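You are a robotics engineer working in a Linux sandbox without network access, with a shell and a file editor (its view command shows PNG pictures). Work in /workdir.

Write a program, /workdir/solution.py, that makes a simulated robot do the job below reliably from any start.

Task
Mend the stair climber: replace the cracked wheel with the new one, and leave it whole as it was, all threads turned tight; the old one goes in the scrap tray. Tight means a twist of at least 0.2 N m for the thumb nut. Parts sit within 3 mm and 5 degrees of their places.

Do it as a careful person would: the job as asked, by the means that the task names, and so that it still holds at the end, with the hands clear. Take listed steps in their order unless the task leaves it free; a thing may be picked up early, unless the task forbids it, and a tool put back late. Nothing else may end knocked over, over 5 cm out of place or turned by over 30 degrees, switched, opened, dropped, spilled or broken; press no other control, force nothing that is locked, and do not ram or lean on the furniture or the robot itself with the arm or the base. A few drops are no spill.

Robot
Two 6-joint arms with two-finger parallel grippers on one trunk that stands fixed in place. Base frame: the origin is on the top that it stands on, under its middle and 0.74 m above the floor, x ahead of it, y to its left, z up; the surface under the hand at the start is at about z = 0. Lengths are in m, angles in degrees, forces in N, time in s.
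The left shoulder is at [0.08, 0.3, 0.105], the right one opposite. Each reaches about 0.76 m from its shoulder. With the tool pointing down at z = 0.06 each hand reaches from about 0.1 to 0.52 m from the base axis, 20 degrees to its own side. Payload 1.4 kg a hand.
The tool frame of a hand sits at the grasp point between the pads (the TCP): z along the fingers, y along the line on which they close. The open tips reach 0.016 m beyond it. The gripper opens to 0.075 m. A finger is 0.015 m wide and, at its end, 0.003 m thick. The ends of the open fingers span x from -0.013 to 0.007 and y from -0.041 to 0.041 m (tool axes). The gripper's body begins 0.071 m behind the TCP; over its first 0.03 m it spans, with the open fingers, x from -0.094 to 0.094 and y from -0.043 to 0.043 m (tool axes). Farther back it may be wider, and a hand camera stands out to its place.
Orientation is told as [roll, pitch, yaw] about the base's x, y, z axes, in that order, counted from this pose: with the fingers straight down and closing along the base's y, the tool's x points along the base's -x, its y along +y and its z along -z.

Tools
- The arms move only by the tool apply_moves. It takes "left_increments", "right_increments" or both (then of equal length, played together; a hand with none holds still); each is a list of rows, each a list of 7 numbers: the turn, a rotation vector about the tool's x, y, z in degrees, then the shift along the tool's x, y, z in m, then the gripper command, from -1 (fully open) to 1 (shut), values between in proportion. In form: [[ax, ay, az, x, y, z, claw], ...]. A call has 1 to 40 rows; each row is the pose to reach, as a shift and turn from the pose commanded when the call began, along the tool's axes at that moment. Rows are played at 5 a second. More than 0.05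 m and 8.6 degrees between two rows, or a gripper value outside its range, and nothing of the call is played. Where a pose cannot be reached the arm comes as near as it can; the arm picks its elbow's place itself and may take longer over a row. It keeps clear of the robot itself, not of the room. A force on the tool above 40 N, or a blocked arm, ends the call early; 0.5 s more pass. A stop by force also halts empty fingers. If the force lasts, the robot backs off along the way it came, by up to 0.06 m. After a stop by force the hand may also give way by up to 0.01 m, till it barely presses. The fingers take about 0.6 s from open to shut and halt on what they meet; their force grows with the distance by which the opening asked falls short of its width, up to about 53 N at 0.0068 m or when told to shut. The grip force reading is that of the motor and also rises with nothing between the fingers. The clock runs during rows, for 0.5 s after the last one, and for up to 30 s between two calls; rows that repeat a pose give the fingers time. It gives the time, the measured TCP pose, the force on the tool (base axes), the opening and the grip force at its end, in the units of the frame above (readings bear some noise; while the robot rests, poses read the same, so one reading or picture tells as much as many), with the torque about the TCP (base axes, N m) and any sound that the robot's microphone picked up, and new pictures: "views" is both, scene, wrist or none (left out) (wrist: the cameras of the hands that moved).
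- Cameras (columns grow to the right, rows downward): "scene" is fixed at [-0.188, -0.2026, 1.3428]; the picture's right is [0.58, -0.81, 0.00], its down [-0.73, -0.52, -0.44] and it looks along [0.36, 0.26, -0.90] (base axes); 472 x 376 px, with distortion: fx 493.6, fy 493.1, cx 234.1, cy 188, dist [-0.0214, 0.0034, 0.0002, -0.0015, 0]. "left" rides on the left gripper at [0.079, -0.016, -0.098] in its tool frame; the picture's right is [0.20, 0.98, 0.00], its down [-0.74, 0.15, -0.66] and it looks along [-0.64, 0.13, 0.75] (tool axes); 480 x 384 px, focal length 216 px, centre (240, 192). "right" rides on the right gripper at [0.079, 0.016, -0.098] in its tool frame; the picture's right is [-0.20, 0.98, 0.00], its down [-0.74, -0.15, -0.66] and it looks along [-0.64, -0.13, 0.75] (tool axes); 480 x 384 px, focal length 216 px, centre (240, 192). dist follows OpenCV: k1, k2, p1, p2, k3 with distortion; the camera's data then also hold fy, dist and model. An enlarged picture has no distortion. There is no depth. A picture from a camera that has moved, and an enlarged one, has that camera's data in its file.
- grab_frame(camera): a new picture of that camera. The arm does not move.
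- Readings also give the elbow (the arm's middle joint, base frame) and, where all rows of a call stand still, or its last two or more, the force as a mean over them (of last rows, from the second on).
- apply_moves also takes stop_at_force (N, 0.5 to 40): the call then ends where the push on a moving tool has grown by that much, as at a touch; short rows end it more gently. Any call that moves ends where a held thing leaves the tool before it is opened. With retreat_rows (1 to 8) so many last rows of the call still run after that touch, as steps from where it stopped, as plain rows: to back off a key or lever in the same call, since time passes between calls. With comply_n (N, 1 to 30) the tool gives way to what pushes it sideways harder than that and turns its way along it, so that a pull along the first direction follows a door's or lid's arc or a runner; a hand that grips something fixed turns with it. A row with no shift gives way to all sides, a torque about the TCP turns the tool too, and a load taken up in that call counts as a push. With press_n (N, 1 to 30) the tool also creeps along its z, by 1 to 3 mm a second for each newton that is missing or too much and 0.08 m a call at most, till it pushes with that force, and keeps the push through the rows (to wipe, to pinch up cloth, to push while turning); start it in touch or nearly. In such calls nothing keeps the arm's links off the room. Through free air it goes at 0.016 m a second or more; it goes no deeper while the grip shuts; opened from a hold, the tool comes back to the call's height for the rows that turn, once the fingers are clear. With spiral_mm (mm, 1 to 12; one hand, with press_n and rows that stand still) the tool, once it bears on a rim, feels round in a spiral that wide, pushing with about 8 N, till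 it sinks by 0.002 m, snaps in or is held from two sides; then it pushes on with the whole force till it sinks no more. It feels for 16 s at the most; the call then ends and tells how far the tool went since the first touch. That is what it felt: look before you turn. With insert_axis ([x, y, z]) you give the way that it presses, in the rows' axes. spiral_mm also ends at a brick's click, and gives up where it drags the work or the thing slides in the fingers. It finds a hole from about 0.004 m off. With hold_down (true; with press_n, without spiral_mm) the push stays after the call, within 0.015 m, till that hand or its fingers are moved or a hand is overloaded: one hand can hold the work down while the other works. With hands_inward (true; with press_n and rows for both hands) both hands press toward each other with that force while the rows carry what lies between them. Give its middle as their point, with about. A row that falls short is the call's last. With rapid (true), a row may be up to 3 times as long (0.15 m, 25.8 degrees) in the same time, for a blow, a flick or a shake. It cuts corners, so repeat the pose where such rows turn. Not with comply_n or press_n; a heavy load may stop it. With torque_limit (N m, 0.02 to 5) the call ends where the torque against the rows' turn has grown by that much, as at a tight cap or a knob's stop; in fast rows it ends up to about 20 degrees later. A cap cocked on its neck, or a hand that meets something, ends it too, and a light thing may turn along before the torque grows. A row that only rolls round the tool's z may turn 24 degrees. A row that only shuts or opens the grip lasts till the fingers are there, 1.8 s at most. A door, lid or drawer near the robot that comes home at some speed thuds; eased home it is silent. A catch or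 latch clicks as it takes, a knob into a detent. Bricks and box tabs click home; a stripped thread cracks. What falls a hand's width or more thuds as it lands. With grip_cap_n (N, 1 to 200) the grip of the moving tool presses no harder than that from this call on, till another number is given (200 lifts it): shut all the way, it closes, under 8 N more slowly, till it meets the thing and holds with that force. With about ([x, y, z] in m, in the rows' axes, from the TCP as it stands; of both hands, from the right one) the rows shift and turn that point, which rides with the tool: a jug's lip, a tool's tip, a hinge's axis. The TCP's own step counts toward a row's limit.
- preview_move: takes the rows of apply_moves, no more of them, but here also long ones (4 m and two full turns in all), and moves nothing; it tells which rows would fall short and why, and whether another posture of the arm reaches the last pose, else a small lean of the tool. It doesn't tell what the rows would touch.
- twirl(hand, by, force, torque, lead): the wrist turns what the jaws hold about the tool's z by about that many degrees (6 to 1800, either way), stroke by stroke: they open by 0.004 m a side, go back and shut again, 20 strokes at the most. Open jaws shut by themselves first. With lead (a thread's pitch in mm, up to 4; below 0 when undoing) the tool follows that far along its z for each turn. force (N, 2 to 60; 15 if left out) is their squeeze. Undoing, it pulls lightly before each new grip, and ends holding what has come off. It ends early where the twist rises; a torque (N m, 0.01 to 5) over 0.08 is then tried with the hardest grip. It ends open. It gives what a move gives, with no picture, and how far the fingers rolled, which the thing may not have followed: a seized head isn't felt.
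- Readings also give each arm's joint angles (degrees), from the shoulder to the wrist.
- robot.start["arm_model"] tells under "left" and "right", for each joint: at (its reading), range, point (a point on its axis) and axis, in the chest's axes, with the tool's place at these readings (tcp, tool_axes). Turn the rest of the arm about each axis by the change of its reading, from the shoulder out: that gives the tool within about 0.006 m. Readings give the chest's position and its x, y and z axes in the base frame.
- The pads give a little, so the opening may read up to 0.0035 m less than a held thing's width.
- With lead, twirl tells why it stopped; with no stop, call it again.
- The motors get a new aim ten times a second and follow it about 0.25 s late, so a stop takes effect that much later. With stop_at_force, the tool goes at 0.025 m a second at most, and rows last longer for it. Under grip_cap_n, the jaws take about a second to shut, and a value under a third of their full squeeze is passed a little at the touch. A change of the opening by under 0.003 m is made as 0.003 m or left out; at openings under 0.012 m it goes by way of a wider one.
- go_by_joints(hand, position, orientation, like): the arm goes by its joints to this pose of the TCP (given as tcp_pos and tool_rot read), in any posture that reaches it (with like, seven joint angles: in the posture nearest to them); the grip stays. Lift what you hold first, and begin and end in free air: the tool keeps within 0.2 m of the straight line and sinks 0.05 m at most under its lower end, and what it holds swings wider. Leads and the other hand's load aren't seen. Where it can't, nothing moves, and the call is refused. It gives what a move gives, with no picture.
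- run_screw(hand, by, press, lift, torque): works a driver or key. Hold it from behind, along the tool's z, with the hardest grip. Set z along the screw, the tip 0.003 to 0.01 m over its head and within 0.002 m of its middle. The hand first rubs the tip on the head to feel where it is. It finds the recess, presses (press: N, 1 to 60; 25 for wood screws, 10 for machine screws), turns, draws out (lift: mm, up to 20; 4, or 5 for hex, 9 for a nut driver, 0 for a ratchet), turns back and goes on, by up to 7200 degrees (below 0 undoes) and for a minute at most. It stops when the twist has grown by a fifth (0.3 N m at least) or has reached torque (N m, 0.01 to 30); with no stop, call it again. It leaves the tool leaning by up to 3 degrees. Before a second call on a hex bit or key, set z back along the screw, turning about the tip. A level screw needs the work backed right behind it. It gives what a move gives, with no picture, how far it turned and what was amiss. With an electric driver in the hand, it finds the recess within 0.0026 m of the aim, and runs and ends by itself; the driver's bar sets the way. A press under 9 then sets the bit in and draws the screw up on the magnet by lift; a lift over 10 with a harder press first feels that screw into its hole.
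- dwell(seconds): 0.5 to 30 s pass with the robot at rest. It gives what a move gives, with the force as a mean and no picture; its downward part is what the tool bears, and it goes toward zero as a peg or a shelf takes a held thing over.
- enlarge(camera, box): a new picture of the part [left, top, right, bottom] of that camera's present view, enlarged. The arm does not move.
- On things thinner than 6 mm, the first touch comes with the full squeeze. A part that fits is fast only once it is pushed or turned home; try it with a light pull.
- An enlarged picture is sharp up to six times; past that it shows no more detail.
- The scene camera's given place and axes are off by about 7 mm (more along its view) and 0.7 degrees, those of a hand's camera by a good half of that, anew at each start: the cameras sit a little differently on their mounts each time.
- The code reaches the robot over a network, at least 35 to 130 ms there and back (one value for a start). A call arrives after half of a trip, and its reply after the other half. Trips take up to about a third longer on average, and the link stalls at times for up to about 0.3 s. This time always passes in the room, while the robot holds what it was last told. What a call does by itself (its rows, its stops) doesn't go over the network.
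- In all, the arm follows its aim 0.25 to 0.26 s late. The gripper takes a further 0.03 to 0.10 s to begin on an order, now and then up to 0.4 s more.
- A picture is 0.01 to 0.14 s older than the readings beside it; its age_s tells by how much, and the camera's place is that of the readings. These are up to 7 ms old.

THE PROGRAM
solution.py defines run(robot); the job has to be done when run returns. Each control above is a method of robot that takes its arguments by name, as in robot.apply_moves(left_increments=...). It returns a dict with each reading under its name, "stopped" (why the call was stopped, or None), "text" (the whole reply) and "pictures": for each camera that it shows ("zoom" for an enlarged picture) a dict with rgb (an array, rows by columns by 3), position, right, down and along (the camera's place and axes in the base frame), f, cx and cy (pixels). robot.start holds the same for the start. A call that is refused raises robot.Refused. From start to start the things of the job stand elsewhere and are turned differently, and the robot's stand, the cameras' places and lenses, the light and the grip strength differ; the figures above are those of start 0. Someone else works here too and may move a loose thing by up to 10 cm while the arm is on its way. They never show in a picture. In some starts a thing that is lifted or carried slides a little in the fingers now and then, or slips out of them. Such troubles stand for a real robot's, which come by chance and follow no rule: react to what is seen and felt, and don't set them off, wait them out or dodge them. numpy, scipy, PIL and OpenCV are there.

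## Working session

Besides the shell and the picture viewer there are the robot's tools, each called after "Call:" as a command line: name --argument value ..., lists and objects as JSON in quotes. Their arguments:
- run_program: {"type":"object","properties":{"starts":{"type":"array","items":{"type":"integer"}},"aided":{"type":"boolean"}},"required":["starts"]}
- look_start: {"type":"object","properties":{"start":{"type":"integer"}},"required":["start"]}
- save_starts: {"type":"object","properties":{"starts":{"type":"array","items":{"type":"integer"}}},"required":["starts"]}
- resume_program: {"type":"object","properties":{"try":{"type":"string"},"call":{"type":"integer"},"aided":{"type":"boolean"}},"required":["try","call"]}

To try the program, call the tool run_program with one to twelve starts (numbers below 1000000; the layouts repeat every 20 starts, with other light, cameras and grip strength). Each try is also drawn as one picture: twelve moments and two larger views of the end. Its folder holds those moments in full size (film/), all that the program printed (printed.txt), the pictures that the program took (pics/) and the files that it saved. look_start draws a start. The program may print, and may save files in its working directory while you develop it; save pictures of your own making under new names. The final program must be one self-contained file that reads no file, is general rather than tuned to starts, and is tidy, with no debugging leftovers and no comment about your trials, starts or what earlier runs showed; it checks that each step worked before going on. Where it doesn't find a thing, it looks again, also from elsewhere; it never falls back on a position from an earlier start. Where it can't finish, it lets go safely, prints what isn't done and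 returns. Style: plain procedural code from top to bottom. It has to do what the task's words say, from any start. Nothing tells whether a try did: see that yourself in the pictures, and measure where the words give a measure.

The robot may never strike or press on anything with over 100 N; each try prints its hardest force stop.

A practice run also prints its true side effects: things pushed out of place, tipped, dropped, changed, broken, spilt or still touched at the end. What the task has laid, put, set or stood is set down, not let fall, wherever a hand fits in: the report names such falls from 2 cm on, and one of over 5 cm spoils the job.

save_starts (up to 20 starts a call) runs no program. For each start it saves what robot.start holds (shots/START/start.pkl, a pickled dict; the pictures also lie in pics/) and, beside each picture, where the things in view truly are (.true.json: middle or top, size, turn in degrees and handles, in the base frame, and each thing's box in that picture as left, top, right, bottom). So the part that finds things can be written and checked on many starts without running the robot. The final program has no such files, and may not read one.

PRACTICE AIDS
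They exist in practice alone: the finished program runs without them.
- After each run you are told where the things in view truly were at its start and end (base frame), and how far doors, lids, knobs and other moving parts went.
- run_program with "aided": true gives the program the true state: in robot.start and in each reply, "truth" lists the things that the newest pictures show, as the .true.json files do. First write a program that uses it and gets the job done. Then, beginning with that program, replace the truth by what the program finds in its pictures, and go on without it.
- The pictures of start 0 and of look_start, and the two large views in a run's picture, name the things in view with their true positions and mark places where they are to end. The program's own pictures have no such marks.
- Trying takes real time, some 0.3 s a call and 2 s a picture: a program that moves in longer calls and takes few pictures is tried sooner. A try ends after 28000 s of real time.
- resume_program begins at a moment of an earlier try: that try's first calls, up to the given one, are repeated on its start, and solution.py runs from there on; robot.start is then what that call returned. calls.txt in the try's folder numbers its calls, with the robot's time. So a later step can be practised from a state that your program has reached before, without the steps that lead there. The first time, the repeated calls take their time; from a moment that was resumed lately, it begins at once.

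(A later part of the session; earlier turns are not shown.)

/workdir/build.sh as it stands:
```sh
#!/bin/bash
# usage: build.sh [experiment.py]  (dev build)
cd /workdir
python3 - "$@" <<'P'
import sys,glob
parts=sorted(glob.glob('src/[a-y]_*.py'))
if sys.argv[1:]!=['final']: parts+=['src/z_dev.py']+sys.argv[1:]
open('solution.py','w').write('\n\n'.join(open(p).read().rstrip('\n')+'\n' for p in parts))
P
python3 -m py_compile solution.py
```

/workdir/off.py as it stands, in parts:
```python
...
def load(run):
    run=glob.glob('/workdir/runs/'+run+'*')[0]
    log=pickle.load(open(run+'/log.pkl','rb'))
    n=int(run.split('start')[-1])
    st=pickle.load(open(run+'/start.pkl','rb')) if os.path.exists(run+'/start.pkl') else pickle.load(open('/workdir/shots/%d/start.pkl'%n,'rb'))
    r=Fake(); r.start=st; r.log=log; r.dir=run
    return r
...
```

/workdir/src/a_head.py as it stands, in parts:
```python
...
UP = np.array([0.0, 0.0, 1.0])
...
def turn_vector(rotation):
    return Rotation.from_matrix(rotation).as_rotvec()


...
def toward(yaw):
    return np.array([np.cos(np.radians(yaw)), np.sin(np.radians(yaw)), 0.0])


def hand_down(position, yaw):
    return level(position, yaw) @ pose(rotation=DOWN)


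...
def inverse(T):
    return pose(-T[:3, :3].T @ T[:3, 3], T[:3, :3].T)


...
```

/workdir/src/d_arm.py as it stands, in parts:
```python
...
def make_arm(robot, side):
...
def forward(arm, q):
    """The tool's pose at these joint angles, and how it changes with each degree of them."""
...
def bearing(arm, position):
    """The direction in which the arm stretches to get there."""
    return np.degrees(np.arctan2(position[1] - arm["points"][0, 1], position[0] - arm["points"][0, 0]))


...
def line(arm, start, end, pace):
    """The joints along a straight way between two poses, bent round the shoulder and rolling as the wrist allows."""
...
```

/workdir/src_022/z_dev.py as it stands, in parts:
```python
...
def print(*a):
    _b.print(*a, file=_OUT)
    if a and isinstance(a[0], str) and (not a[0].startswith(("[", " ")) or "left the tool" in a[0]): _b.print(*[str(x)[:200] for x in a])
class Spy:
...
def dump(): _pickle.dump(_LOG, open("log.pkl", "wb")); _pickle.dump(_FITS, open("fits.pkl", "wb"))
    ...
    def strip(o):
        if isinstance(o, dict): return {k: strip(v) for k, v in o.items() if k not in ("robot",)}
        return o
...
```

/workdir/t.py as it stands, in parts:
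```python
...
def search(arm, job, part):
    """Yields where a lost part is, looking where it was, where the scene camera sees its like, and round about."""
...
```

View /workdir/runs/023_start137/film.png

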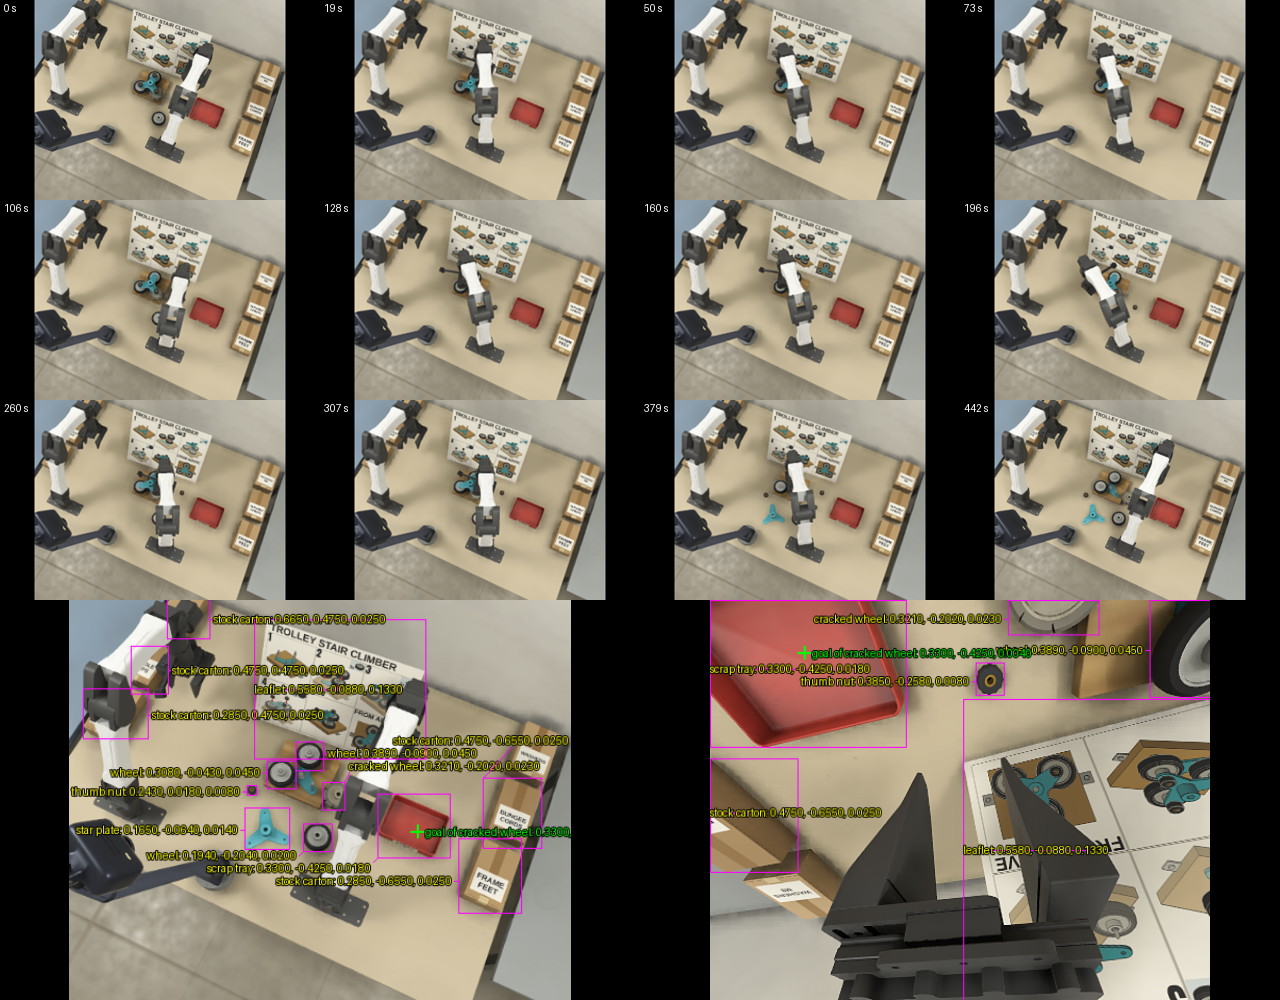

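```bash
cd /workdir && for s in 139; do grep -n "left the tool" -B3 -A45 runs/023_start$s/log.txt | grep -v " fit \(0.9\|1.0\)" | cut -c1-230 ; done; echo; grep -n "left the tool" -B3 -A50 runs/023_start130/log.txt | grep -v "align\| fit " | cut -c1-230; python3 - <<'E'
import pickle,glob,os,cv2,numpy as np
def picof(run,call):
    log=pickle.load(open(run+'/log.pkl','rb'))
    files=[f for f in sorted(glob.glob(run+'/pics/*.png'),key=lambda f:int(os.path.basename(f).split('_')[0])) if 'zoom' in os.path.basename(f)]
    calls=[n for n,(name,_,_) in enumerate(log,1) if name=='enlarge']
    return cv2.resize(cv2.imread(files[calls.index(call)]),(480,384))
r='/workdir/runs/023_start137'
ims=[picof(r,c) for c in (186,188,190,192,197,201)]
cv2.imwrite('/workdir/m.png',np.vstack([np.hstack(ims[:3]),np.hstack(ims[3:])]))
E
```

```text
241-[172 t861]   see cracked wheel True | tcp [ 259.97 -135.47   72.87] yaw 39.6 lean 0.3 w 41.2 F [1.3, -1.2, 4.6] Mz 0.03 
242-[172 t861]   straddle cracked wheel True | tcp [ 259.97 -135.47   72.87] yaw 39.6 lean 0.3 w 41.2 F [1.3, -1.2, 4.6] Mz 0.03 
243-[173 t864]   close_on cracked wheel True | tcp [ 260.06 -135.57   72.85] yaw 39.5 lean 0.2 w 22.7 F [0.0, -1.2, 4.7] Mz 0.03 
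244:   [174 apply_moves] right joints allow a turn about the tool's z of: [120.0, -120.0] | stopped in row 15 (right hand): the held thing left the tool; the commanded pose is now the measured one
245-[174 t871] >> take cracked wheel
246-[175 t874]   travel   | tcp [ 258.96 -136.97   72.9 ] yaw 39.4 lean 0.8 w 41.2 F [0.6, 0.3, 7.1] Mz -0.01 TRUE [('cracked wheel', (0.258, -0.137, 0.045), -102.0, 0)]
247-[176 t875]       fit 0.56 [9.24 3.89 9.14] [-0.77  0.85 -0.01]
248-[176 t875]   see cracked wheel True | tcp [ 258.96 -136.97   72.9 ] yaw 39.4 lean 0.8 w 41.2 F [0.6, 0.3, 7.1] Mz -0.01 
249-[177 t879]   travel   | tcp [ 271.99 -127.91   77.36] yaw 39.2 lean 0.6 w 41.2 F [0.8, 0.0, 1.5] Mz 0.03 
250-[178 t880]       fit 0.80 [-2.19 -0.52 -0.61] [ 0.54 -0.26 -0.  ]
251-[178 t880]   see cracked wheel True | tcp [ 271.99 -127.91   77.36] yaw 39.2 lean 0.6 w 41.2 F [0.8, 0.0, 1.5] Mz 0.03 
252-[180 t887]   settle   | tcp [ 269.89 -129.6    72.79] yaw 38.8 lean 1.1 w 41.2 F [1.3, 0.6, 9.6] Mz 0.01 
253-[181 t888]       fit 0.82 [0.45 0.73 0.17] [-0.53  0.16  0.  ]
254-[181 t888]   see cracked wheel True | tcp [ 269.89 -129.6    72.79] yaw 38.8 lean 1.1 w 41.2 F [1.3, 0.6, 9.6] Mz 0.01 TRUE [('cracked wheel', (0.258, -0.137, 0.045), -102.0, 1)]
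255-[184 t895]   settle   | tcp [ 270.33 -129.7    72.83] yaw 38.6 lean 0.9 w 41.2 F [2.3, -0.4, 8.3] Mz -0.02 
256-[185 t896]       fit 0.81 [ 0.13 -0.27  0.13] [ 0.11  0.09 -0.  ]
257-[185 t896]   see cracked wheel True | tcp [ 270.33 -129.7    72.83] yaw 38.6 lean 0.9 w 41.2 F [2.3, -0.4, 8.3] Mz -0.02 TRUE [('cracked wheel', (0.258, -0.137, 0.045), -101.0, 0)]
258-[189 t907]   settle   | tcp [ 269.59 -130.5    72.76] yaw 38.9 lean 1.2 w 41.2 F [2.7, 1.3, 9.2] Mz -0.03 
259-[190 t909]       fit 0.86 [ 0.19  0.08 -0.14] [-0.37 -0.2   0.01]
260-[190 t909]   see cracked wheel True | tcp [ 269.59 -130.5    72.76] yaw 38.9 lean 1.2 w 41.2 F [2.7, 1.3, 9.2] Mz -0.03 TRUE [('cracked wheel', (0.258, -0.137, 0.045), -100.0, 1)]
261-[193 t918]   settle   | tcp [ 270.12 -130.1    72.81] yaw 38.7 lean 1.1 w 41.2 F [1.7, 0.6, 7.6] Mz -0.04 
262-[194 t920]       fit 0.79 [-0.42 -0.55  0.14] [ 0.18  0.15 -0.  ]
263-[194 t920]   see cracked wheel True | tcp [ 270.12 -130.1    72.81] yaw 38.7 lean 1.1 w 41.2 F [1.7, 0.6, 7.6] Mz -0.04 TRUE [('cracked wheel', (0.258, -0.137, 0.045), -100.0, 0)]
264-[198 t932]   settle   | tcp [ 269.02 -130.1    72.82] yaw 38.6 lean 1.0 w 41.2 F [0.4, 0.8, 8.4] Mz 0.01 
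265-[199 t933]       fit 0.75 [ 1.   -0.78  0.06] [ 0.31 -0.08 -0.  ]
266-[199 t933]   see cracked wheel True | tcp [ 269.02 -130.1    72.82] yaw 38.6 lean 1.0 w 41.2 F [0.4, 0.8, 8.4] Mz 0.01 TRUE [('cracked wheel', (0.258, -0.137, 0.045), -99.0, 0)]
267-[202 t941]   settle   | tcp [ 270.32 -130.6    72.89] yaw 38.9 lean 1.1 w 41.2 F [1.4, 0.8, 7.1] Mz 0.02 
268-[203 t942]       fit 0.82 [0.01 0.06 0.04] [-0.17  0.17  0.  ]
269-[203 t942]   see cracked wheel True | tcp [ 270.32 -130.6    72.89] yaw 38.9 lean 1.1 w 41.2 F [1.4, 0.8, 7.1] Mz 0.02 
270-[205 t948]   straddle cracked wheel False | tcp [ 269.07 -130.73   82.01] yaw 39.0 lean 0.8 w 41.2 F [0.0, -0.2, -1.3] Mz 0.01 
271-[206 t951]   travel   | tcp [ 271.   -129.01   76.22] yaw 39.1 lean 1.0 w 41.2 F [1.0, 0.4, 0.9] Mz 0.03 
272-[207 t951]       fit 0.78 [-1.02  0.45 -0.27] [ 0.47 -0.18 -0.01]
273-[207 t951]   see cracked wheel True | tcp [ 271.   -129.01   76.22] yaw 39.1 lean 1.0 w 41.2 F [1.0, 0.4, 0.9] Mz 0.03 
274-[208 t954]   settle   | tcp [ 270.22 -131.51   72.85] yaw 38.6 lean 1.4 w 41.2 F [2.3, 0.3, 7.9] Mz 0.03 
275-[209 t955]       fit 0.82 [0.02 0.72 0.09] [-0.71  0.13  0.01]
276-[209 t955]   see cracked wheel True | tcp [ 270.22 -131.51   72.85] yaw 38.6 lean 1.4 w 41.2 F [2.3, 0.3, 7.9] Mz 0.03 
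277-[213 t965]   settle   | tcp [ 269.72 -130.3    72.9 ] yaw 38.7 lean 1.1 w 41.2 F [2.8, 0.9, 9.9] Mz 0.0 
278-[214 t966]       fit 0.79 [-0.15  0.02  0.1 ] [ 0.19  0.07 -0.  ]
279-[214 t966]   see cracked wheel True | tcp [ 269.72 -130.3    72.9 ] yaw 38.7 lean 1.1 w 41.2 F [2.8, 0.9, 9.9] Mz 0.0 
280-[217 t975]   settle   | tcp [ 270.1  -129.7    72.79] yaw 38.7 lean 1.1 w 41.2 F [1.9, -1.3, 7.9] Mz 0.01 
281-[218 t977]       fit 0.81 [ 0.07 -0.14 -0.11] [-0.28 -0.06  0.01]
282-[218 t977]   see cracked wheel True | tcp [ 270.1  -129.7    72.79] yaw 38.7 lean 1.1 w 41.2 F [1.9, -1.3, 7.9] Mz 0.01 TRUE [('cracked wheel', (0.258, -0.137, 0.045), -99.0, 1)]
283-[222 t990]   settle   | tcp [ 268.71 -130.3    72.58] yaw 38.7 lean 1.3 w 41.2 F [1.8, 1.9, 9.5] Mz -0.01 
284-[223 t991]       fit 0.81 [-0.03  0.36 -0.27] [ 0.27  0.14 -0.01]
285-[223 t991]   see cracked wheel True | tcp [ 268.71 -130.3    72.58] yaw 38.7 lean 1.3 w 41.2 F [1.8, 1.9, 9.5] Mz -0.01 
286-[226 t1001]   settle   | tcp [ 270.11 -129.3    72.72] yaw 38.8 lean 0.9 w 41.2 F [2.5, -0.4, 8.3] Mz 0.04 
287-[227 t1002]       fit 0.79 [-0.04 -0.27  0.24] [ 0.02 -0.17  0.  ]
288-[227 t1002]   see cracked wheel True | tcp [ 270.11 -129.3    72.72] yaw 38.8 lean 0.9 w 41.2 F [2.5, -0.4, 8.3] Mz 0.04 
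289-[231 t1012]   settle   | tcp [ 269.2 -130.1   72.9] yaw 38.8 lean 1.0 w 41.2 F [0.6, -0.2, 9.3] Mz 0.02 

255-[186 t966]   see cracked wheel True | tcp [ 303.95 -134.76   73.36] yaw 34.1 lean 0.1 w 40.7 F [0.4, 1.2, 1.5] Mz -0.01 
256-[186 t966]   straddle cracked wheel True | tcp [ 303.95 -134.76   73.36] yaw 34.1 lean 0.1 w 40.7 F [0.4, 1.2, 1.5] Mz -0.01 
257-[187 t967]   close_on cracked wheel True | tcp [ 304.05 -135.06   73.05] yaw 34.1 lean 0.0 w 22.8 F [2.4, 0.8, 5.3] Mz -0.04 
258:   [188 apply_moves] right joints allow a turn about the tool's z of: [120.0, -120.0] | stopped in row 18 (right hand): the held thing left the tool; the commanded pose is now the measured one
259-[188 t975] >> take cracked wheel
260-[189 t978]   travel   | tcp [ 300.86 -137.65   72.28] yaw 34.3 lean 0.5 w 41.4 F [0.0, 0.5, 6.1] Mz -0.03 TRUE [('cracked wheel', (0.308, -0.137, 0.045), -113.0, 0)]
262-[190 t980]   see cracked wheel True | tcp [ 300.86 -137.65   72.28] yaw 34.3 lean 0.5 w 41.4 F [0.0, 0.5, 6.1] Mz -0.03 
263-[191 t984]   travel   | tcp [ 311.2  -134.22   85.08] yaw 33.7 lean 1.1 w 41.4 F [0.5, 0.1, 2.2] Mz -0.04 
265-[192 t985]   see cracked wheel False | tcp [ 311.2  -134.22   85.08] yaw 33.7 lean 1.1 w 41.4 F [0.5, 0.1, 2.2] Mz -0.04 
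266-[192 t985] >> search cracked wheel
267-[193 t988]   travel   | tcp [ 308.73 -133.42  150.27] yaw 33.8 lean 0.1 w 41.4 F [-2.4, -2.5, -3.1] Mz 0.01 
271-[197 t995]   travel   | tcp [ 309.82 -125.73   79.27] yaw 34.4 lean 8.4 w 41.4 F [0.8, 0.4, 1.7] Mz 0.03 
273-[198 t997]   see cracked wheel True | tcp [ 309.82 -125.73   79.27] yaw 34.4 lean 8.4 w 41.4 F [0.8, 0.4, 1.7] Mz 0.03 
274-[200 t1004]   settle   | tcp [ 307.2  -131.52   75.75] yaw 34.9 lean 9.7 w 41.0 F [0.7, 0.4, 6.3] Mz 0.03 
276-[201 t1006]   see cracked wheel True | tcp [ 307.2  -131.52   75.75] yaw 34.9 lean 9.7 w 41.0 F [0.7, 0.4, 6.3] Mz 0.03 TRUE [('cracked wheel', (0.308, -0.137, 0.045), -112.0, 1)]
277-[205 t1020]   settle   | tcp [ 306.44 -125.85   75.19] yaw 34.5 lean 8.9 w 41.4 F [3.5, 2.1, 11.2] Mz 0.03 
279-[206 t1021]   see cracked wheel True | tcp [ 306.44 -125.85   75.19] yaw 34.5 lean 8.9 w 41.4 F [3.5, 2.1, 11.2] Mz 0.03 TRUE [('cracked wheel', (0.308, -0.137, 0.045), -110.0, 1)]
280-[208 t1029]   settle   | tcp [ 305.4  -131.92   76.54] yaw 34.7 lean 9.6 w 41.4 F [0.4, 0.5, 2.5] Mz 0.07 
282-[209 t1030]   see cracked wheel True | tcp [ 305.4  -131.92   76.54] yaw 34.7 lean 9.6 w 41.4 F [0.4, 0.5, 2.5] Mz 0.07 TRUE [('cracked wheel', (0.308, -0.137, 0.045), -109.0, 0)]
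283-[210 t1033]   settle   | tcp [ 304.13 -127.99   84.75] yaw 34.4 lean 9.8 w 41.4 F [1.0, -0.3, 1.7] Mz 0.01 
285-[211 t1034]   see cracked wheel True | tcp [ 304.13 -127.99   84.75] yaw 34.4 lean 9.8 w 41.4 F [1.0, -0.3, 1.7] Mz 0.01 
287-[213 t1037]   see cracked wheel True | tcp [ 302.33 -128.17   75.56] yaw 34.7 lean 9.4 w 41.4 F [2.8, 2.2, 8.2] Mz -0.02 TRUE [('cracked wheel', (0.308, -0.137, 0.045), -109.0, 1)]
288-[216 t1045]   settle   | tcp [ 304.73 -127.68   85.56] yaw 34.5 lean 9.5 w 41.4 F [0.4, -0.4, 2.2] Mz 0.01 
290-[217 t1046]   see cracked wheel True | tcp [ 304.73 -127.68   85.56] yaw 34.5 lean 9.5 w 41.4 F [0.4, -0.4, 2.2] Mz 0.01 
292-[219 t1050]   see cracked wheel True | tcp [ 302.33 -128.66   75.47] yaw 34.5 lean 9.4 w 41.4 F [2.0, 2.3, 8.9] Mz -0.01 
293-[222 t1057]   settle   | tcp [ 304.24 -127.29   85.37] yaw 34.6 lean 9.8 w 41.4 F [-0.1, 0.6, 0.8] Mz 0.07 
295-[223 t1058]   see cracked wheel True | tcp [ 304.24 -127.29   85.37] yaw 34.6 lean 9.8 w 41.4 F [-0.1, 0.6, 0.8] Mz 0.07 TRUE [('cracked wheel', (0.308, -0.137, 0.045), -108.0, 0)]
297-[225 t1061]   see cracked wheel True | tcp [ 302.83 -128.17   75.94] yaw 34.4 lean 9.4 w 41.4 F [3.1, 2.9, 7.3] Mz 0.02 TRUE [('cracked wheel', (0.308, -0.137, 0.045), -108.0, 1)]
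298-[226 t1064]   straddle cracked wheel False | tcp [ 301.82 -129.27   87.59] yaw 34.6 lean 9.7 w 41.4 F [0.2, 0.1, -2.1] Mz 0.03 
299-[227 t1069]   travel   | tcp [ 306.88 -136.57   90.95] yaw 4.7 lean 0.6 w 41.4 F [1.1, 0.7, 0.2] Mz 0.03 
301-[228 t1071]   see cracked wheel True | tcp [ 306.88 -136.57   90.95] yaw 4.7 lean 0.6 w 41.4 F [1.1, 0.7, 0.2] Mz 0.03 
302-[230 t1077]   settle   | tcp [ 304.   -134.41   86.53] yaw 4.2 lean 0.6 w 41.4 F [0.0, -0.6, 1.3] Mz 0.03 
304-[231 t1078]   see cracked wheel True | tcp [ 304.   -134.41   86.53] yaw 4.2 lean 0.6 w 41.4 F [0.0, -0.6, 1.3] Mz 0.03 
306-[233 t1083]   see cracked wheel True | tcp [ 302.8  -135.68   72.44] yaw 3.6 lean 0.6 w 41.4 F [1.3, 1.6, 3.4] Mz 0.07 
307-[233 t1083]   straddle cracked wheel True | tcp [ 302.8  -135.68   72.44] yaw 3.6 lean 0.6 w 41.4 F [1.3, 1.6, 3.4] Mz 0.07 
308-[234 t1085]   close_on cracked wheel True | tcp [ 303.29 -135.77   72.93] yaw 3.5 lean 0.3 w 22.4 F [0.9, -0.5, 7.1] Mz 0.01 
```

View /workdir/m.png

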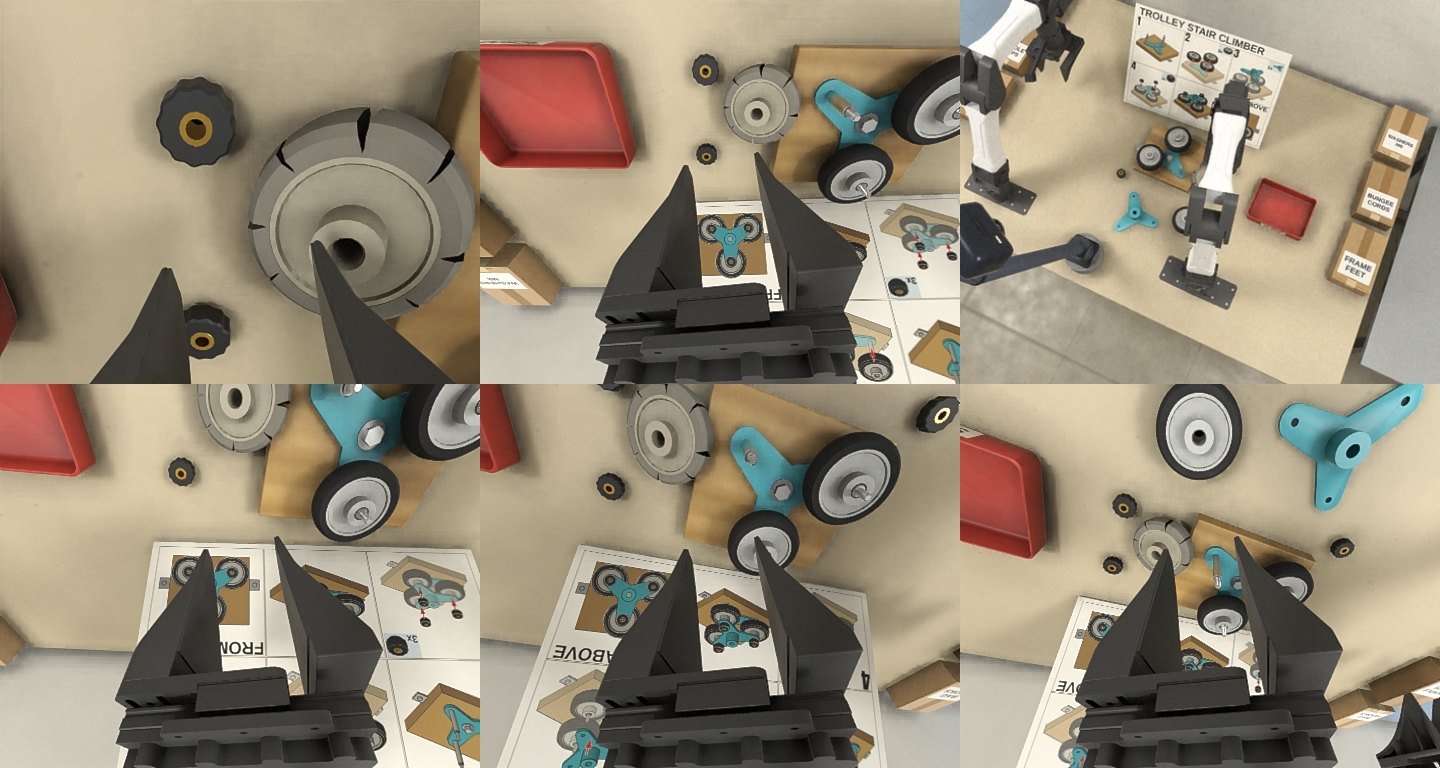

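```bash
cd /workdir && python3 - <<'E'
import glob,re,numpy as np
for d in sorted(glob.glob('runs/02[23]_*')):
    cur=None;prev=None;out=[]
    for l in open(d+'/log.txt'):
        m=re.search(r'>> (take|undo) (.*)',l)
        if m: cur=m.group(1)+' '+m.group(2).strip(); prev=None
        m=re.search(r'^\[(\d+).*see_grasp  (\w+) g \[(.*?)\] tilt \[(.*?)\]',l)
        if m:
            g=np.array(m.group(3).split(),float); t=np.array(m.group(4).split(),float)
            nom={'nut':20,'ate':25,'eel':47.5}[cur[-3:]]
            ref=np.array([0,0,nom]) if prev is None else prev
            if m.group(2)=='False' or np.abs(g-ref).max()>(4 if prev is None else 1.5) or abs(t).max()>4: out.append('%s@%s %s %s %s'%(cur,m.group(1),m.group(2),(g-ref).round(1),t.round(0)))
            prev=g
    print(d[-3:],out)
E
grep -n "undo" runs/023_start133/log.txt | tail -1;  sed -n '/>> undo/,$p' runs/023_start133/log.txt | tac | sed '/>> undo/q' | tac | grep -v " fit \(0.9\|1.0\)\|  see nut" | cut -c1-240 | tail -42
```

```text
100 []
101 ['take nut@345 True [0.2 0.  1.6] [-0. -0.]']
102 []
103 []
106 []
107 ['take plate@160 True [ 0.3 -0.2  2.9] [ 1. -0.]']
111 []
112 []
113 ['undo nut@94 True [-0.2  0.   2.4] [0. 0.]']
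115 []
116 []
118 []
120 ['take nut@352 True [-0.4  0.   3.5] [ 0. -0.]']
123 []
124 []
125 []
127 []
128 []
129 []
130 []
133 []
134 ['take nut@326 True [-0.8  0.3  3.5] [-1. -1.]']
137 []
139 []
142:[106 t553] >> undo nut
   [107 apply_moves] left hand out of reach, approached as far as the arm can: row 12 (row 12: the arm would meet the robot's body; short by 0.01 m and 3.0 degrees) | left joints allow a turn about the tool's z of: [190.0, -60.0]
[107 t559]   travel   | tcp [-77.76 150.49 123.  ] yaw -67.2 lean 0.3 w 42.7 F [0.3, 3.7, -1.3] Mz 0.03 
[108 t561]       fit 0.74 [-0.51 -0.1   0.41] [0.33 0.42 0.48]
[108 t561]   align  True off [ 0.84 -0.18  0.42 -2.59  1.69  0.11] | tcp [-77.11 153.97 119.55] yaw -67.7 lean 0.6 w 42.7 F [0.3, 3.7, -1.3] Mz 0.03 
   [109 apply_moves] left hand out of reach, approached as far as the arm can: row 1 (row 1: the arm would meet the robot's body; short by 0.02 m and 7.0 degrees) | left joints allow a turn about the tool's z of: [190.0, -60.0]
   [110 apply_moves] left hand out of reach, approached as far as the arm can: row 1 (row 1: the arm would meet the robot's body; short by 0.019 m and 7.0 degrees) | left joints allow a turn about the tool's z of: [190.0, -60.0]
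[110 t566]   settle   | tcp [-75.9  154.46 119.74] yaw -69.1 lean 0.6 w 42.7 F [-0.1, 2.6, -1.3] Mz 0.03 
[111 t567]       fit 0.74 [ 0.06 -1.87 -0.42] [ 0.21  0.04 -0.29]
[111 t567]   align  True off [ 1.18 -0.38  0.6  -2.72  1.83  0.74] | tcp [-76.69 155.11 119.47] yaw -68.8 lean 0.7 w 42.7 F [-0.1, 2.6, -1.3] Mz 0.03 
   [112 apply_moves] left hand out of reach, approached as far as the arm can: row 1 (row 1: the arm would meet the robot's body; short by 0.019 m and 7.0 degrees) | left joints allow a turn about the tool's z of: [190.0, -60.0]
   [113 apply_moves] left hand out of reach, approached as far as the arm can: row 1 (row 1: the arm would meet the robot's body; short by 0.019 m and 7.0 degrees) | left joints allow a turn about the tool's z of: [190.0, -60.0]
[113 t572]   settle   | tcp [-76.79 154.92 119.57] yaw -68.7 lean 0.7 w 42.7 F [-0.5, 2.5, -1.8] Mz 0.07 
[114 t573]       fit 0.77 [0.06 0.39 0.36] [-0.19 -0.14  0.04]
[114 t573]   align  True off [ 0.88 -0.24  0.35 -2.52  1.62  0.4 ] | tcp [-76.48 154.38 120.38] yaw -68.7 lean 0.5 w 42.7 F [-0.5, 2.5, -1.8] Mz 0.07 
   [115 apply_moves] left hand out of reach, approached as far as the arm can: row 1 (row 1: the arm would meet the robot's body; short by 0.019 m and 7.0 degrees) | left joints allow a turn about the tool's z of: [190.0, -60.0]
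   [116 apply_moves] left hand out of reach, approached as far as the arm can: row 1 (row 1: the arm would meet the robot's body; short by 0.019 m and 7.0 degrees) | left joints allow a turn about the tool's z of: [190.0, -60.0]
[116 t579]   settle   | tcp [-76.48 154.18 120.58] yaw -68.7 lean 0.5 w 42.7 F [0.1, 2.5, -1.2] Mz 0.03 
[117 t580]       fit 0.79 [-0.06 -0.01  0.06] [ 0.08  0.03 -0.04]
[117 t580]   align  True off [ 0.94 -0.28  0.45 -2.64  1.68  0.49] | tcp [-76.56 154.13 120.2 ] yaw -68.7 lean 0.6 w 42.7 F [0.1, 2.5, -1.2] Mz 0.03 
   [118 apply_moves] left hand out of reach, approached as far as the arm can: row 1 (row 1: the arm would meet the robot's body; short by 0.02 m and 7.0 degrees) | left joints allow a turn about the tool's z of: [190.0, -60.0]
   [119 apply_moves] left hand out of reach, approached as far as the arm can: row 1 (row 1: the arm would meet the robot's body; short by 0.019 m and 7.0 degrees) | left joints allow a turn about the tool's z of: [190.0, -60.0]
[119 t587]   settle   | tcp [-76.66 153.73 120.41] yaw -68.7 lean 0.5 w 42.7 F [0.0, 1.9, -1.2] Mz 0.05 
[120 t589]       fit 0.74 [ 0.12 -0.58 -0.25] [-0.2  -0.03  0.05]
[120 t589]   align  True off [ 0.89 -0.22  0.24 -2.33  1.54  0.39] | tcp [-76.59 154.18 121.29] yaw -68.8 lean 0.4 w 42.7 F [0.0, 1.9, -1.2] Mz 0.05 
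   [121 apply_moves] left hand out of reach, approached as far as the arm can: row 1 (row 1: the arm would meet the robot's body; short by 0.019 m and 7.0 degrees) | left joints allow a turn about the tool's z of: [190.0, -60.0]
   [122 apply_moves] left hand out of reach, approached as far as the arm can: row 1 (row 1: the arm would meet the robot's body; short by 0.019 m and 7.0 degrees) | left joints allow a turn about the tool's z of: [190.0, -60.0]
[122 t594]   settle   | tcp [-76.69 153.98 121.39] yaw -68.8 lean 0.4 w 42.7 F [0.8, 2.3, -1.7] Mz 0.03 
[123 t596]       fit 0.81 [-0.02 -0.04 -0.04] [ 0.04  0.04 -0.04]
[123 t596]   align  True off [ 0.94 -0.2   0.27 -2.4   1.59  0.48] | tcp [-76.83 153.89 121.14] yaw -68.7 lean 0.4 w 42.7 F [0.8, 2.3, -1.7] Mz 0.03 
   [124 apply_moves] left hand out of reach, approached as far as the arm can: row 1 (row 1: the arm would meet the robot's body; short by 0.019 m and 7.0 degrees) | left joints allow a turn about the tool's z of: [190.0, -60.0]
   [125 apply_moves] left hand out of reach, approached as far as the arm can: row 1 (row 1: the arm would meet the robot's body; short by 0.019 m and 7.0 degrees) | left joints allow a turn about the tool's z of: [190.0, -60.0]
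[125 t602]   settle   | tcp [-76.84 153.69 121.26] yaw -68.7 lean 0.5 w 42.7 F [0.2, 2.5, -2.2] Mz 0.04 
[126 t603]       fit 0.79 [-0.29  0.04  0.47] [ 0.08 -0.01 -0.04]
[126 t603]   align  True off [ 0.9  -0.28  0.45 -2.57  1.63  0.48] | tcp [-76.62 153.58 120.67] yaw -68.7 lean 0.5 w 42.7 F [0.2, 2.5, -2.2] Mz 0.04 
[126 t603]   straddle nut False | tcp [-76.62 153.58 120.67] yaw -68.7 lean 0.5 w 42.7 F [0.2, 2.5, -2.2] Mz 0.04 
Stopped: the fingers don't get round a nut
[126 t603] >> stand_down 
[127 t606] >> retire 
   [128 apply_moves] left hand out of reach, approached as far as the arm can: row 1 (row 1: the arm would meet the robot's body; short by 0.007 m and 0.0 degrees) | left joints allow a turn about the tool's z of: [190.0, 0.0]
   [129 apply_moves] left hand out of reach, approached as far as the arm can: row 2 (row 2: the arm would meet the robot's body; short by 0.003 m and 0.0 degrees) | left joints allow a turn about the tool's z of: [190.0, 0.0]
[129 t613]   travel   | tcp [-78.57 150.49 122.14] yaw -68.6 lean 0.6 w 46.6 F [-0.3, 1.4, -0.4] Mz 0.02 
Not done: the cracked wheel isn't in the tray; the new wheel isn't on; not all nuts are tight
```

```bash
cd /workdir && grep -v " fit \(0.9\|1.0\)\|  see nut\|align\|swing" runs/023_start133/log.txt | cut -c1-240 | head -40;  grep "align" runs/023_start133/log.txt | cut -c1-200 | sed -n '1,3p;20,30p'
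```

```text
[4 t15]   travel   | tcp [211.4  30.8 149.3] yaw -60.3 lean 0.2 w 49.9 F [-0.9, 3.6, -2.1] Mz 0.08 
[5 t17]       fit 0.75 [ 0.06 -1.17 -0.42] [1.85 2.   1.31]
[5 t17]       fit 0.85 [-0.45  0.15 -0.06] [ 0.11  0.29 -0.16]
[5 t17]       fit 0.81 [-0.45  0.15 -0.06] [ 0.11  0.29 -0.16]
[7 t22] >> undo nut
[8 t28]   travel   | tcp [280.65  65.98 111.57] yaw -161.9 lean 0.4 w 42.9 F [0.7, -0.5, 2.2] Mz 0.0 
[10 t35]   settle   | tcp [282.35  68.31 108.05] yaw -162.4 lean 0.3 w 42.9 F [1.1, 1.4, 1.4] Mz -0.02 
[13 t43]   straddle nut True | tcp [282.89  68.52  91.04] yaw -162.1 lean 0.1 w 42.9 F [0.6, 0.8, 1.3] Mz -0.03 
[19 t89]       fit 0.88 [ 0.26  0.51 -0.1 ] [-0.02 -0.07  0.06]
[43 t232]   see_grasp  True g [-0.69  0.1  20.99] tilt [0.53 0.01] | tcp [282.3   67.32 111.72] yaw 68.6 lean 0.7 w 24.6 F [-0.4, 0.1, -2.2] Mz 0.05 TRUE [('thumb nut', (0.269, 0.069, 0.098), 101.0, 1)]
[43 t232] >> park 
   [44 preview_move] left hand would fall short: row 26, 27, 28, 29, 30, 31, 32, 33, 34 (row 26: joint 6 at its end (1 is at the shoulder); short by 0.003 m and 181.0 degrees; another posture of the arm reaches the last pose)
[46 t257]   travel   | tcp [127.2  123.08  69.99] yaw -161.1 lean 1.0 w 24.6 F [-0.6, 0.6, 1.3] Mz 0.02 TRUE [('thumb nut', (0.114, 0.127, 0.054), -129.0, 1)]
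[47 t258]   spot_is_bare  True | tcp [127.2  123.08  69.99] yaw -161.1 lean 1.0 w 24.6 F [-0.6, 0.6, 1.3] Mz 0.02 
[47 t258] >> set_down 
[48 t260]   see_grasp  True g [-0.88  0.15 21.18] tilt [ 0.79 -0.2 ] | tcp [127.2  123.08  69.99] yaw -161.1 lean 1.0 w 24.6 F [-0.6, 0.6, 1.3] Mz 0.02 
[49 t263]   travel   | tcp [126.81 121.76  35.97] yaw -161.4 lean 1.0 w 24.6 F [-0.9, 0.0, 0.7] Mz 0.02 TRUE [('thumb nut', (0.114, 0.126, 0.02), -129.0, 1)]
[50 t268]   lower  6.99 | tcp [124.91 121.67  22.99] yaw -161.3 lean 1.1 w 24.6 F [0.0, -1.1, 12.0] Mz -0.05 TRUE [('thumb nut', (0.114, 0.126, 0.008), -129.0, 1)]
[52 t274]   let_go   | tcp [125.71 121.48  23.4 ] yaw -161.6 lean 1.2 w 42.7 F [-0.8, -1.4, 0.2] Mz 0.05 TRUE [('thumb nut', (0.114, 0.126, 0.008), -129.0, 0)]
[54 t278] CHECKPOINT 54 call 54
[54 t278] >> undo nut
[55 t283]   travel   | tcp [189.54  44.35 110.54] yaw -179.0 lean 0.8 w 42.7 F [-0.4, 1.4, 0.8] Mz 0.03 
[58 t294]   settle   | tcp [192.35  43.92 108.59] yaw -178.6 lean 0.2 w 42.7 F [-0.2, 0.3, 1.9] Mz -0.09 
[61 t301]       fit 0.87 [-1.21 -0.29 -0.3 ] [ 0.14 -0.   -0.03]
[61 t301]   straddle nut True | tcp [192.1   44.28  90.85] yaw -178.7 lean 0.2 w 42.7 F [0.6, -0.9, 1.5] Mz -0.01 
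[64 t327]       fit 0.87 [1.91 0.44 0.47] [-0.13 -0.05  0.21]
[67 t353]       fit 0.83 [-0.02  0.33  0.11] [ 0.   -0.03  0.01]
[70 t373]       fit 0.86 [ 0.59 -0.04 -0.02] [-0.03 -0.    0.18]
[73 t396]       fit 0.89 [-0.28  0.18 -0.13] [ 0.05  0.09 -0.12]
[76 t414]       fit 0.86 [ 0.06  0.01 -0.15] [-0.01 -0.04  0.07]
[79 t431]       fit 0.89 [ 0.1  -0.11 -0.1 ] [-0.02  0.03  0.06]
[82 t456]       fit 0.88 [-0.31  0.18  0.24] [ 0.    0.03 -0.12]
[85 t476]       fit 0.88 [ 0.34 -0.13  0.  ] [ 0.02 -0.05  0.03]
[88 t492]       fit 0.86 [-0.12 -0.11  0.  ] [-0.03 -0.05 -0.07]
[91 t506]   see_grasp  True g [-1.46  0.06 20.85] tilt [0.28 0.08] | tcp [189.38  44.99 110.62] yaw 52.1 lean 0.9 w 24.6 F [-0.6, 0.3, -1.1] Mz 0.06 TRUE [('thumb nut', (0.177, 0.047, 0.097), 106.0, 1)]
[91 t506] >> park 
   [92 preview_move] left hand would fall short: row 18, 19, 20, 21, 22, 23, 24, 25, 26, 27, 28, 29 (row 18: the arm would meet the robot's body; short by 0.006 m and 3.0 degrees; another posture of the arm reaches the last pose)
   [93 preview_move] left hand would fall short: row 16, 17, 18, 19, 20, 21, 22, 23, 24, 25 (row 16: the arm would meet the robot's body; short by 0.005 m and 3.0 degrees; another posture of the arm reaches the last pose)
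   [94 preview_move] left hand would fall short: row 21, 22, 23, 24, 25, 26, 27, 28, 29, 30, 31, 32, 33, 34 (row 21: the arm would meet the robot's body; short by 0.011 m and 8.0 degrees; another posture of the arm reaches the last pose)
   [95 preview_move] left hand would fall short: row 14, 15, 16, 17, 18, 19, 20, 21 (row 14: the arm would meet the robot's body; short by 0.003 m and 1.0 degrees; another posture of the arm reaches the last pose)
[9 t31]   align  True off [ 0.19  0.54 -1.13 -1.95  1.25  0.01] | tcp [280.42  65.63 111.86] yaw -162.1 lean 0.4 w 42.9 F [0.7, -0.5, 2.2] Mz 0.0 
[11 t36]   align  True off [-0.11  0.54 -1.19 -1.87  1.02 -0.17] | tcp [283.04  69.   108.11] yaw -162.2 lean 0.5 w 42.9 F [1.1, 1.4, 1.4] Mz -0.02 
[13 t43]   align  True off [-0.14  0.49 -1.12 -1.9   1.05 -0.17] | tcp [282.89  68.52  91.04] yaw -162.1 lean 0.1 w 42.9 F [0.6, 0.8, 1.3] Mz -0.03 
[76 t414]   align  True off [ 0.06  0.48 -0.83 -1.98  1.17 -0.3 ] | tcp [193.65  44.89  95.62] yaw -178.6 lean 0.5 w 42.2 F [0.6, -3.0, -0.1] Mz 0.01 
[79 t431]   align  True off [ 0.1   0.43 -0.8  -1.96  1.21 -0.32] | tcp [193.2   44.62  96.31] yaw -178.8 lean 0.5 w 42.7 F [0.5, -2.5, 0.9] Mz 0.05 
[82 t456]   align  True off [ 0.1   0.53 -0.83 -2.04  1.24 -0.2 ] | tcp [193.52  43.84  97.16] yaw -178.5 lean 0.5 w 42.5 F [0.1, -3.2, 2.0] Mz 0.05 
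[85 t476]   align  True off [ 0.11  0.46 -0.78 -2.03  1.19 -0.23] | tcp [193.09  44.83  97.67] yaw -178.6 lean 0.4 w 42.2 F [0.0, -3.1, 1.4] Mz 0.02 
[88 t492]   align  True off [ 0.05  0.52 -0.86 -1.96  1.16 -0.21] | tcp [193.67  44.43  98.15] yaw -178.7 lean 0.4 w 42.7 F [0.9, -3.0, 1.0] Mz 0.06 
[108 t561]   align  True off [ 0.84 -0.18  0.42 -2.59  1.69  0.11] | tcp [-77.11 153.97 119.55] yaw -67.7 lean 0.6 w 42.7 F [0.3, 3.7, -1.3] Mz 0.03 
[111 t567]   align  True off [ 1.18 -0.38  0.6  -2.72  1.83  0.74] | tcp [-76.69 155.11 119.47] yaw -68.8 lean 0.7 w 42.7 F [-0.1, 2.6, -1.3] Mz 0.03 
[114 t573]   align  True off [ 0.88 -0.24  0.35 -2.52  1.62  0.4 ] | tcp [-76.48 154.38 120.38] yaw -68.7 lean 0.5 w 42.7 F [-0.5, 2.5, -1.8] Mz 0.07 
[117 t580]   align  True off [ 0.94 -0.28  0.45 -2.64  1.68  0.49] | tcp [-76.56 154.13 120.2 ] yaw -68.7 lean 0.6 w 42.7 F [0.1, 2.5, -1.2] Mz 0.03 
[120 t589]   align  True off [ 0.89 -0.22  0.24 -2.33  1.54  0.39] | tcp [-76.59 154.18 121.29] yaw -68.8 lean 0.4 w 42.7 F [0.0, 1.9, -1.2] Mz 0.05 
[123 t596]   align  True off [ 0.94 -0.2   0.27 -2.4   1.59  0.48] | tcp [-76.83 153.89 121.14] yaw -68.7 lean 0.4 w 42.7 F [0.8, 2.3, -1.7] Mz 0.03 
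```

View /workdir/runs/023_start133/film.png

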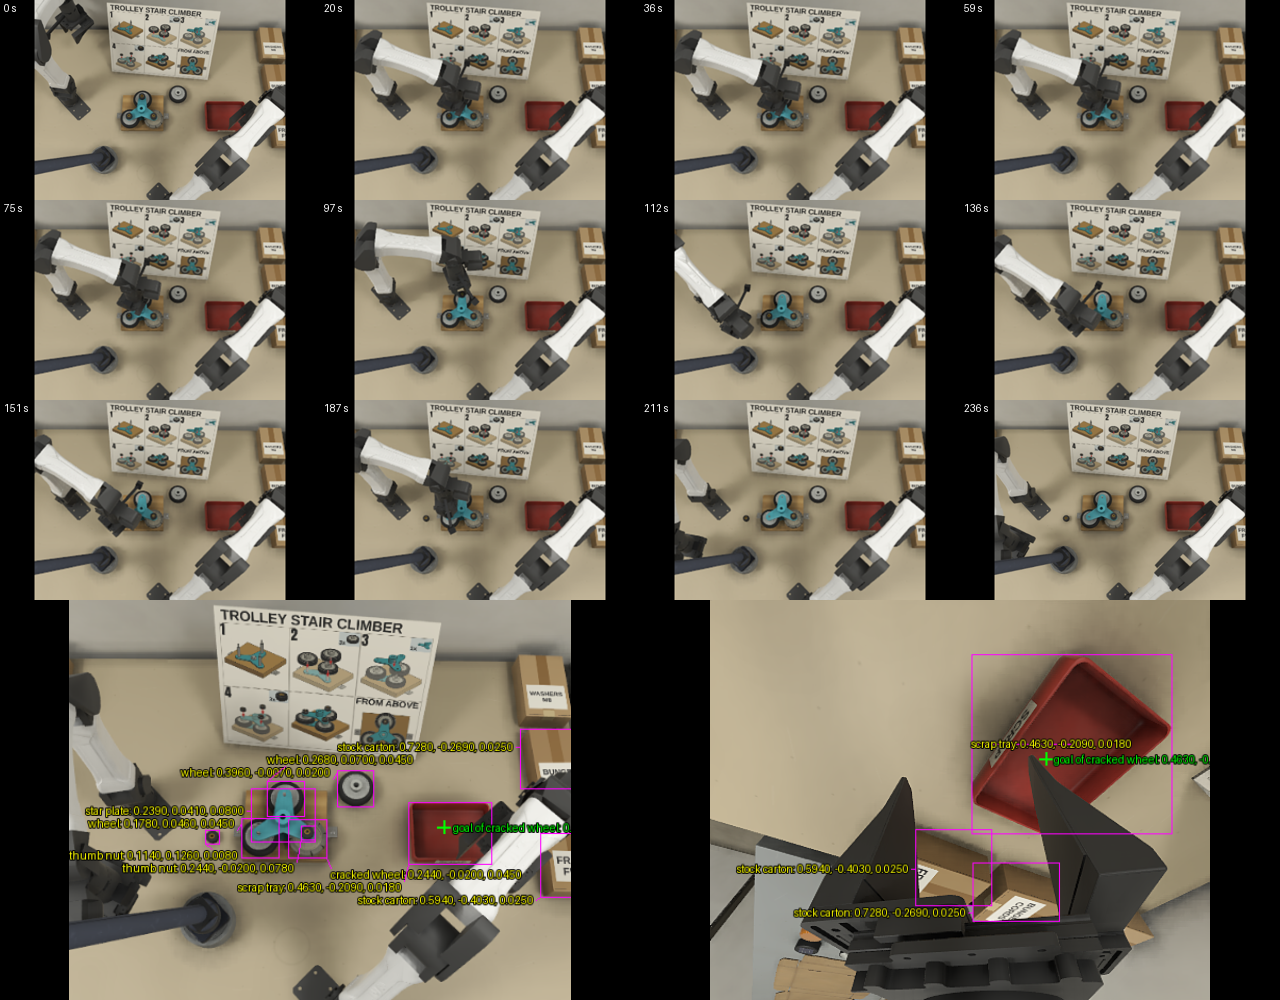

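```bash
cd /workdir && sed -n '/^\[91 .*>> park/,/^\[106 /p' runs/023_start133/log.txt | grep -v " fit " | cut -c1-250 | head -24; cat exp/e7.py | head -30; python3 - <<'E'
import pickle
n,st=pickle.load(open('/workdir/runs/023_start133/ck_54.pkl','rb'))
print([(p['name'],None if p['spot'] is None else p['spot'].round(3)) for p in st['job']['parts']], st['job']['climber'][:3,3], st['arm']['points'][0])
E
```

```text
[91 t506] >> park 
   [92 preview_move] left hand would fall short: row 18, 19, 20, 21, 22, 23, 24, 25, 26, 27, 28, 29 (row 18: the arm would meet the robot's body; short by 0.006 m and 3.0 degrees; another posture of the arm reaches the last pose)
   [93 preview_move] left hand would fall short: row 16, 17, 18, 19, 20, 21, 22, 23, 24, 25 (row 16: the arm would meet the robot's body; short by 0.005 m and 3.0 degrees; another posture of the arm reaches the last pose)
   [94 preview_move] left hand would fall short: row 21, 22, 23, 24, 25, 26, 27, 28, 29, 30, 31, 32, 33, 34 (row 21: the arm would meet the robot's body; short by 0.011 m and 8.0 degrees; another posture of the arm reaches the last pose)
   [95 preview_move] left hand would fall short: row 14, 15, 16, 17, 18, 19, 20, 21 (row 14: the arm would meet the robot's body; short by 0.003 m and 1.0 degrees; another posture of the arm reaches the last pose)
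   [96 preview_move] left hand would fall short: row 22, 23, 24, 25, 26, 27, 28, 29, 30, 31, 32, 33, 34, 35, 36, 37, 38 (row 22: the arm would meet the robot's body; short by 0.006 m and 5.0 degrees; another posture of the arm reaches the last pose)
   [97 preview_move] every row is in reach
[98 t534]   travel   | tcp [-113.68  174.42   69.23] yaw -54.2 lean 0.9 w 24.6 F [-0.2, 0.8, 0.4] Mz -0.01 TRUE [('thumb nut', (-0.123, 0.178, 0.051), -1.0, 2)]
[99 t535]   spot_is_bare  True | tcp [-113.68  174.42   69.23] yaw -54.2 lean 0.9 w 24.6 F [-0.2, 0.8, 0.4] Mz -0.01 
[99 t535] >> set_down 
[100 t537]   see_grasp  True g [-1.62  0.11 21.  ] tilt [ 0.58 -0.19] | tcp [-113.68  174.42   69.23] yaw -54.2 lean 0.9 w 24.6 F [-0.2, 0.8, 0.4] Mz -0.01 
[101 t541]   travel   | tcp [-115.91  173.99   35.16] yaw -54.4 lean 0.4 w 24.6 F [0.1, 0.4, 1.3] Mz 0.04 TRUE [('thumb nut', (-0.124, 0.177, 0.017), -1.0, 1)]
[102 t545]   lower  8.71 | tcp [-115.71  174.12   24.56] yaw -54.1 lean 0.6 w 24.6 F [3.1, 1.0, 11.9] Mz 0.01 TRUE [('thumb nut', (-0.123, 0.178, 0.008), -1.0, 1)]
[104 t550]   let_go   | tcp [-115.84  174.94   25.37] yaw -54.4 lean 0.6 w 42.7 F [-0.7, 1.0, -0.4] Mz 0.05 TRUE [('thumb nut', (-0.124, 0.178, 0.008), -1.0, 0)]
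[105 t551]   see nut True | tcp [-115.84  174.94   25.37] yaw -54.4 lean 0.6 w 42.7 F [-0.7, 1.0, -0.4] Mz 0.05 
[106 t553] CHECKPOINT 106 call 106
def run(robot):
    robot = Spy(robot)
    arm = make_arm(robot, "right")
    T0 = forward(arm, arm["q"])[0]
    first = True
    for z in (0.0475, 0.02, 0.1):
        for b in (25, -20, 70):
            for r in (0.08, 0.1, 0.12, 0.14, 0.16, 0.18):
                p = np.r_[arm["points"][0, :2], z] + r * toward(b)
                rows = []
                for a in range(-105, 106, 15):
                    D = inverse(T0) @ hand_down(p, b + a)
                    rows.append(np.r_[np.degrees(turn_vector(D[:3, :3])), D[:3, 3], -1].round(5).tolist())
                try:
                    rep = robot._r.preview_move(right_increments=rows)
                except robot.Refused as e:
                    print("refused", e); continue
                if first: print({k: v for k, v in rep.items()}); first = False
                print(z, b, r, rep["text"][:420].replace("\n", " | "))
    dump()
[('wheel', None), ('wheel', None), ('cracked wheel', None), ('nut', None), ('nut', array([-0.116,  0.17 ,  0.   ])), ('nut', array([ 0.244, -0.1  ,  0.   ])), ('plate', array([ 0.134, -0.09 ,  0.   ])), ('new wheel', None), ('scrap tray', None)] [0.2441787  0.03029044 0.        ] [0.0598 0.3    0.0642]
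```

```bash
cd /workdir && cat > exp/e8.py <<'E'
import re
def run(robot):
    arm = make_arm(robot, "left")
    T0 = forward(arm, arm["q"])[0]
    out = []
    for z in (0.02, 0.13):
        for az in (-45, -20, 0, 20, 45):
            for a in (-110, -90, -60, -30, 0, 30, 60, 90, 110):
                rs = np.arange(0.26, 0.03, -0.01)
                Ts = []
                for r in rs:
                    p = r * toward(az) + UP * z
                    Ts.append(hand_down(p, bearing(arm, p) + a))
                lead = [forward(arm, q)[0] for q in line(arm, T0, Ts[0], 0.06)][-15:]
                rows = [np.r_[np.degrees(turn_vector(D[:3, :3])), D[:3, 3], -1].round(5).tolist() for D in [inverse(T0) @ T for T in lead + Ts]]
                t = robot.preview_move(left_increments=rows)["text"]
                m = re.search(r"\(row (\d+): ([^;]*)", t)
                k = int(m.group(1)) - 1 - len(lead) if m else None
                out.append((z, az, a, None if k is None else (round(rs[k], 2) if k >= 0 else -1), m.group(2) if m else ""))
                print(" ", out[-1])
    _pickle.dump(out, open("map.pkl", "wb"))
E
./build.sh exp/e8.py
```

```text
(no output)
```

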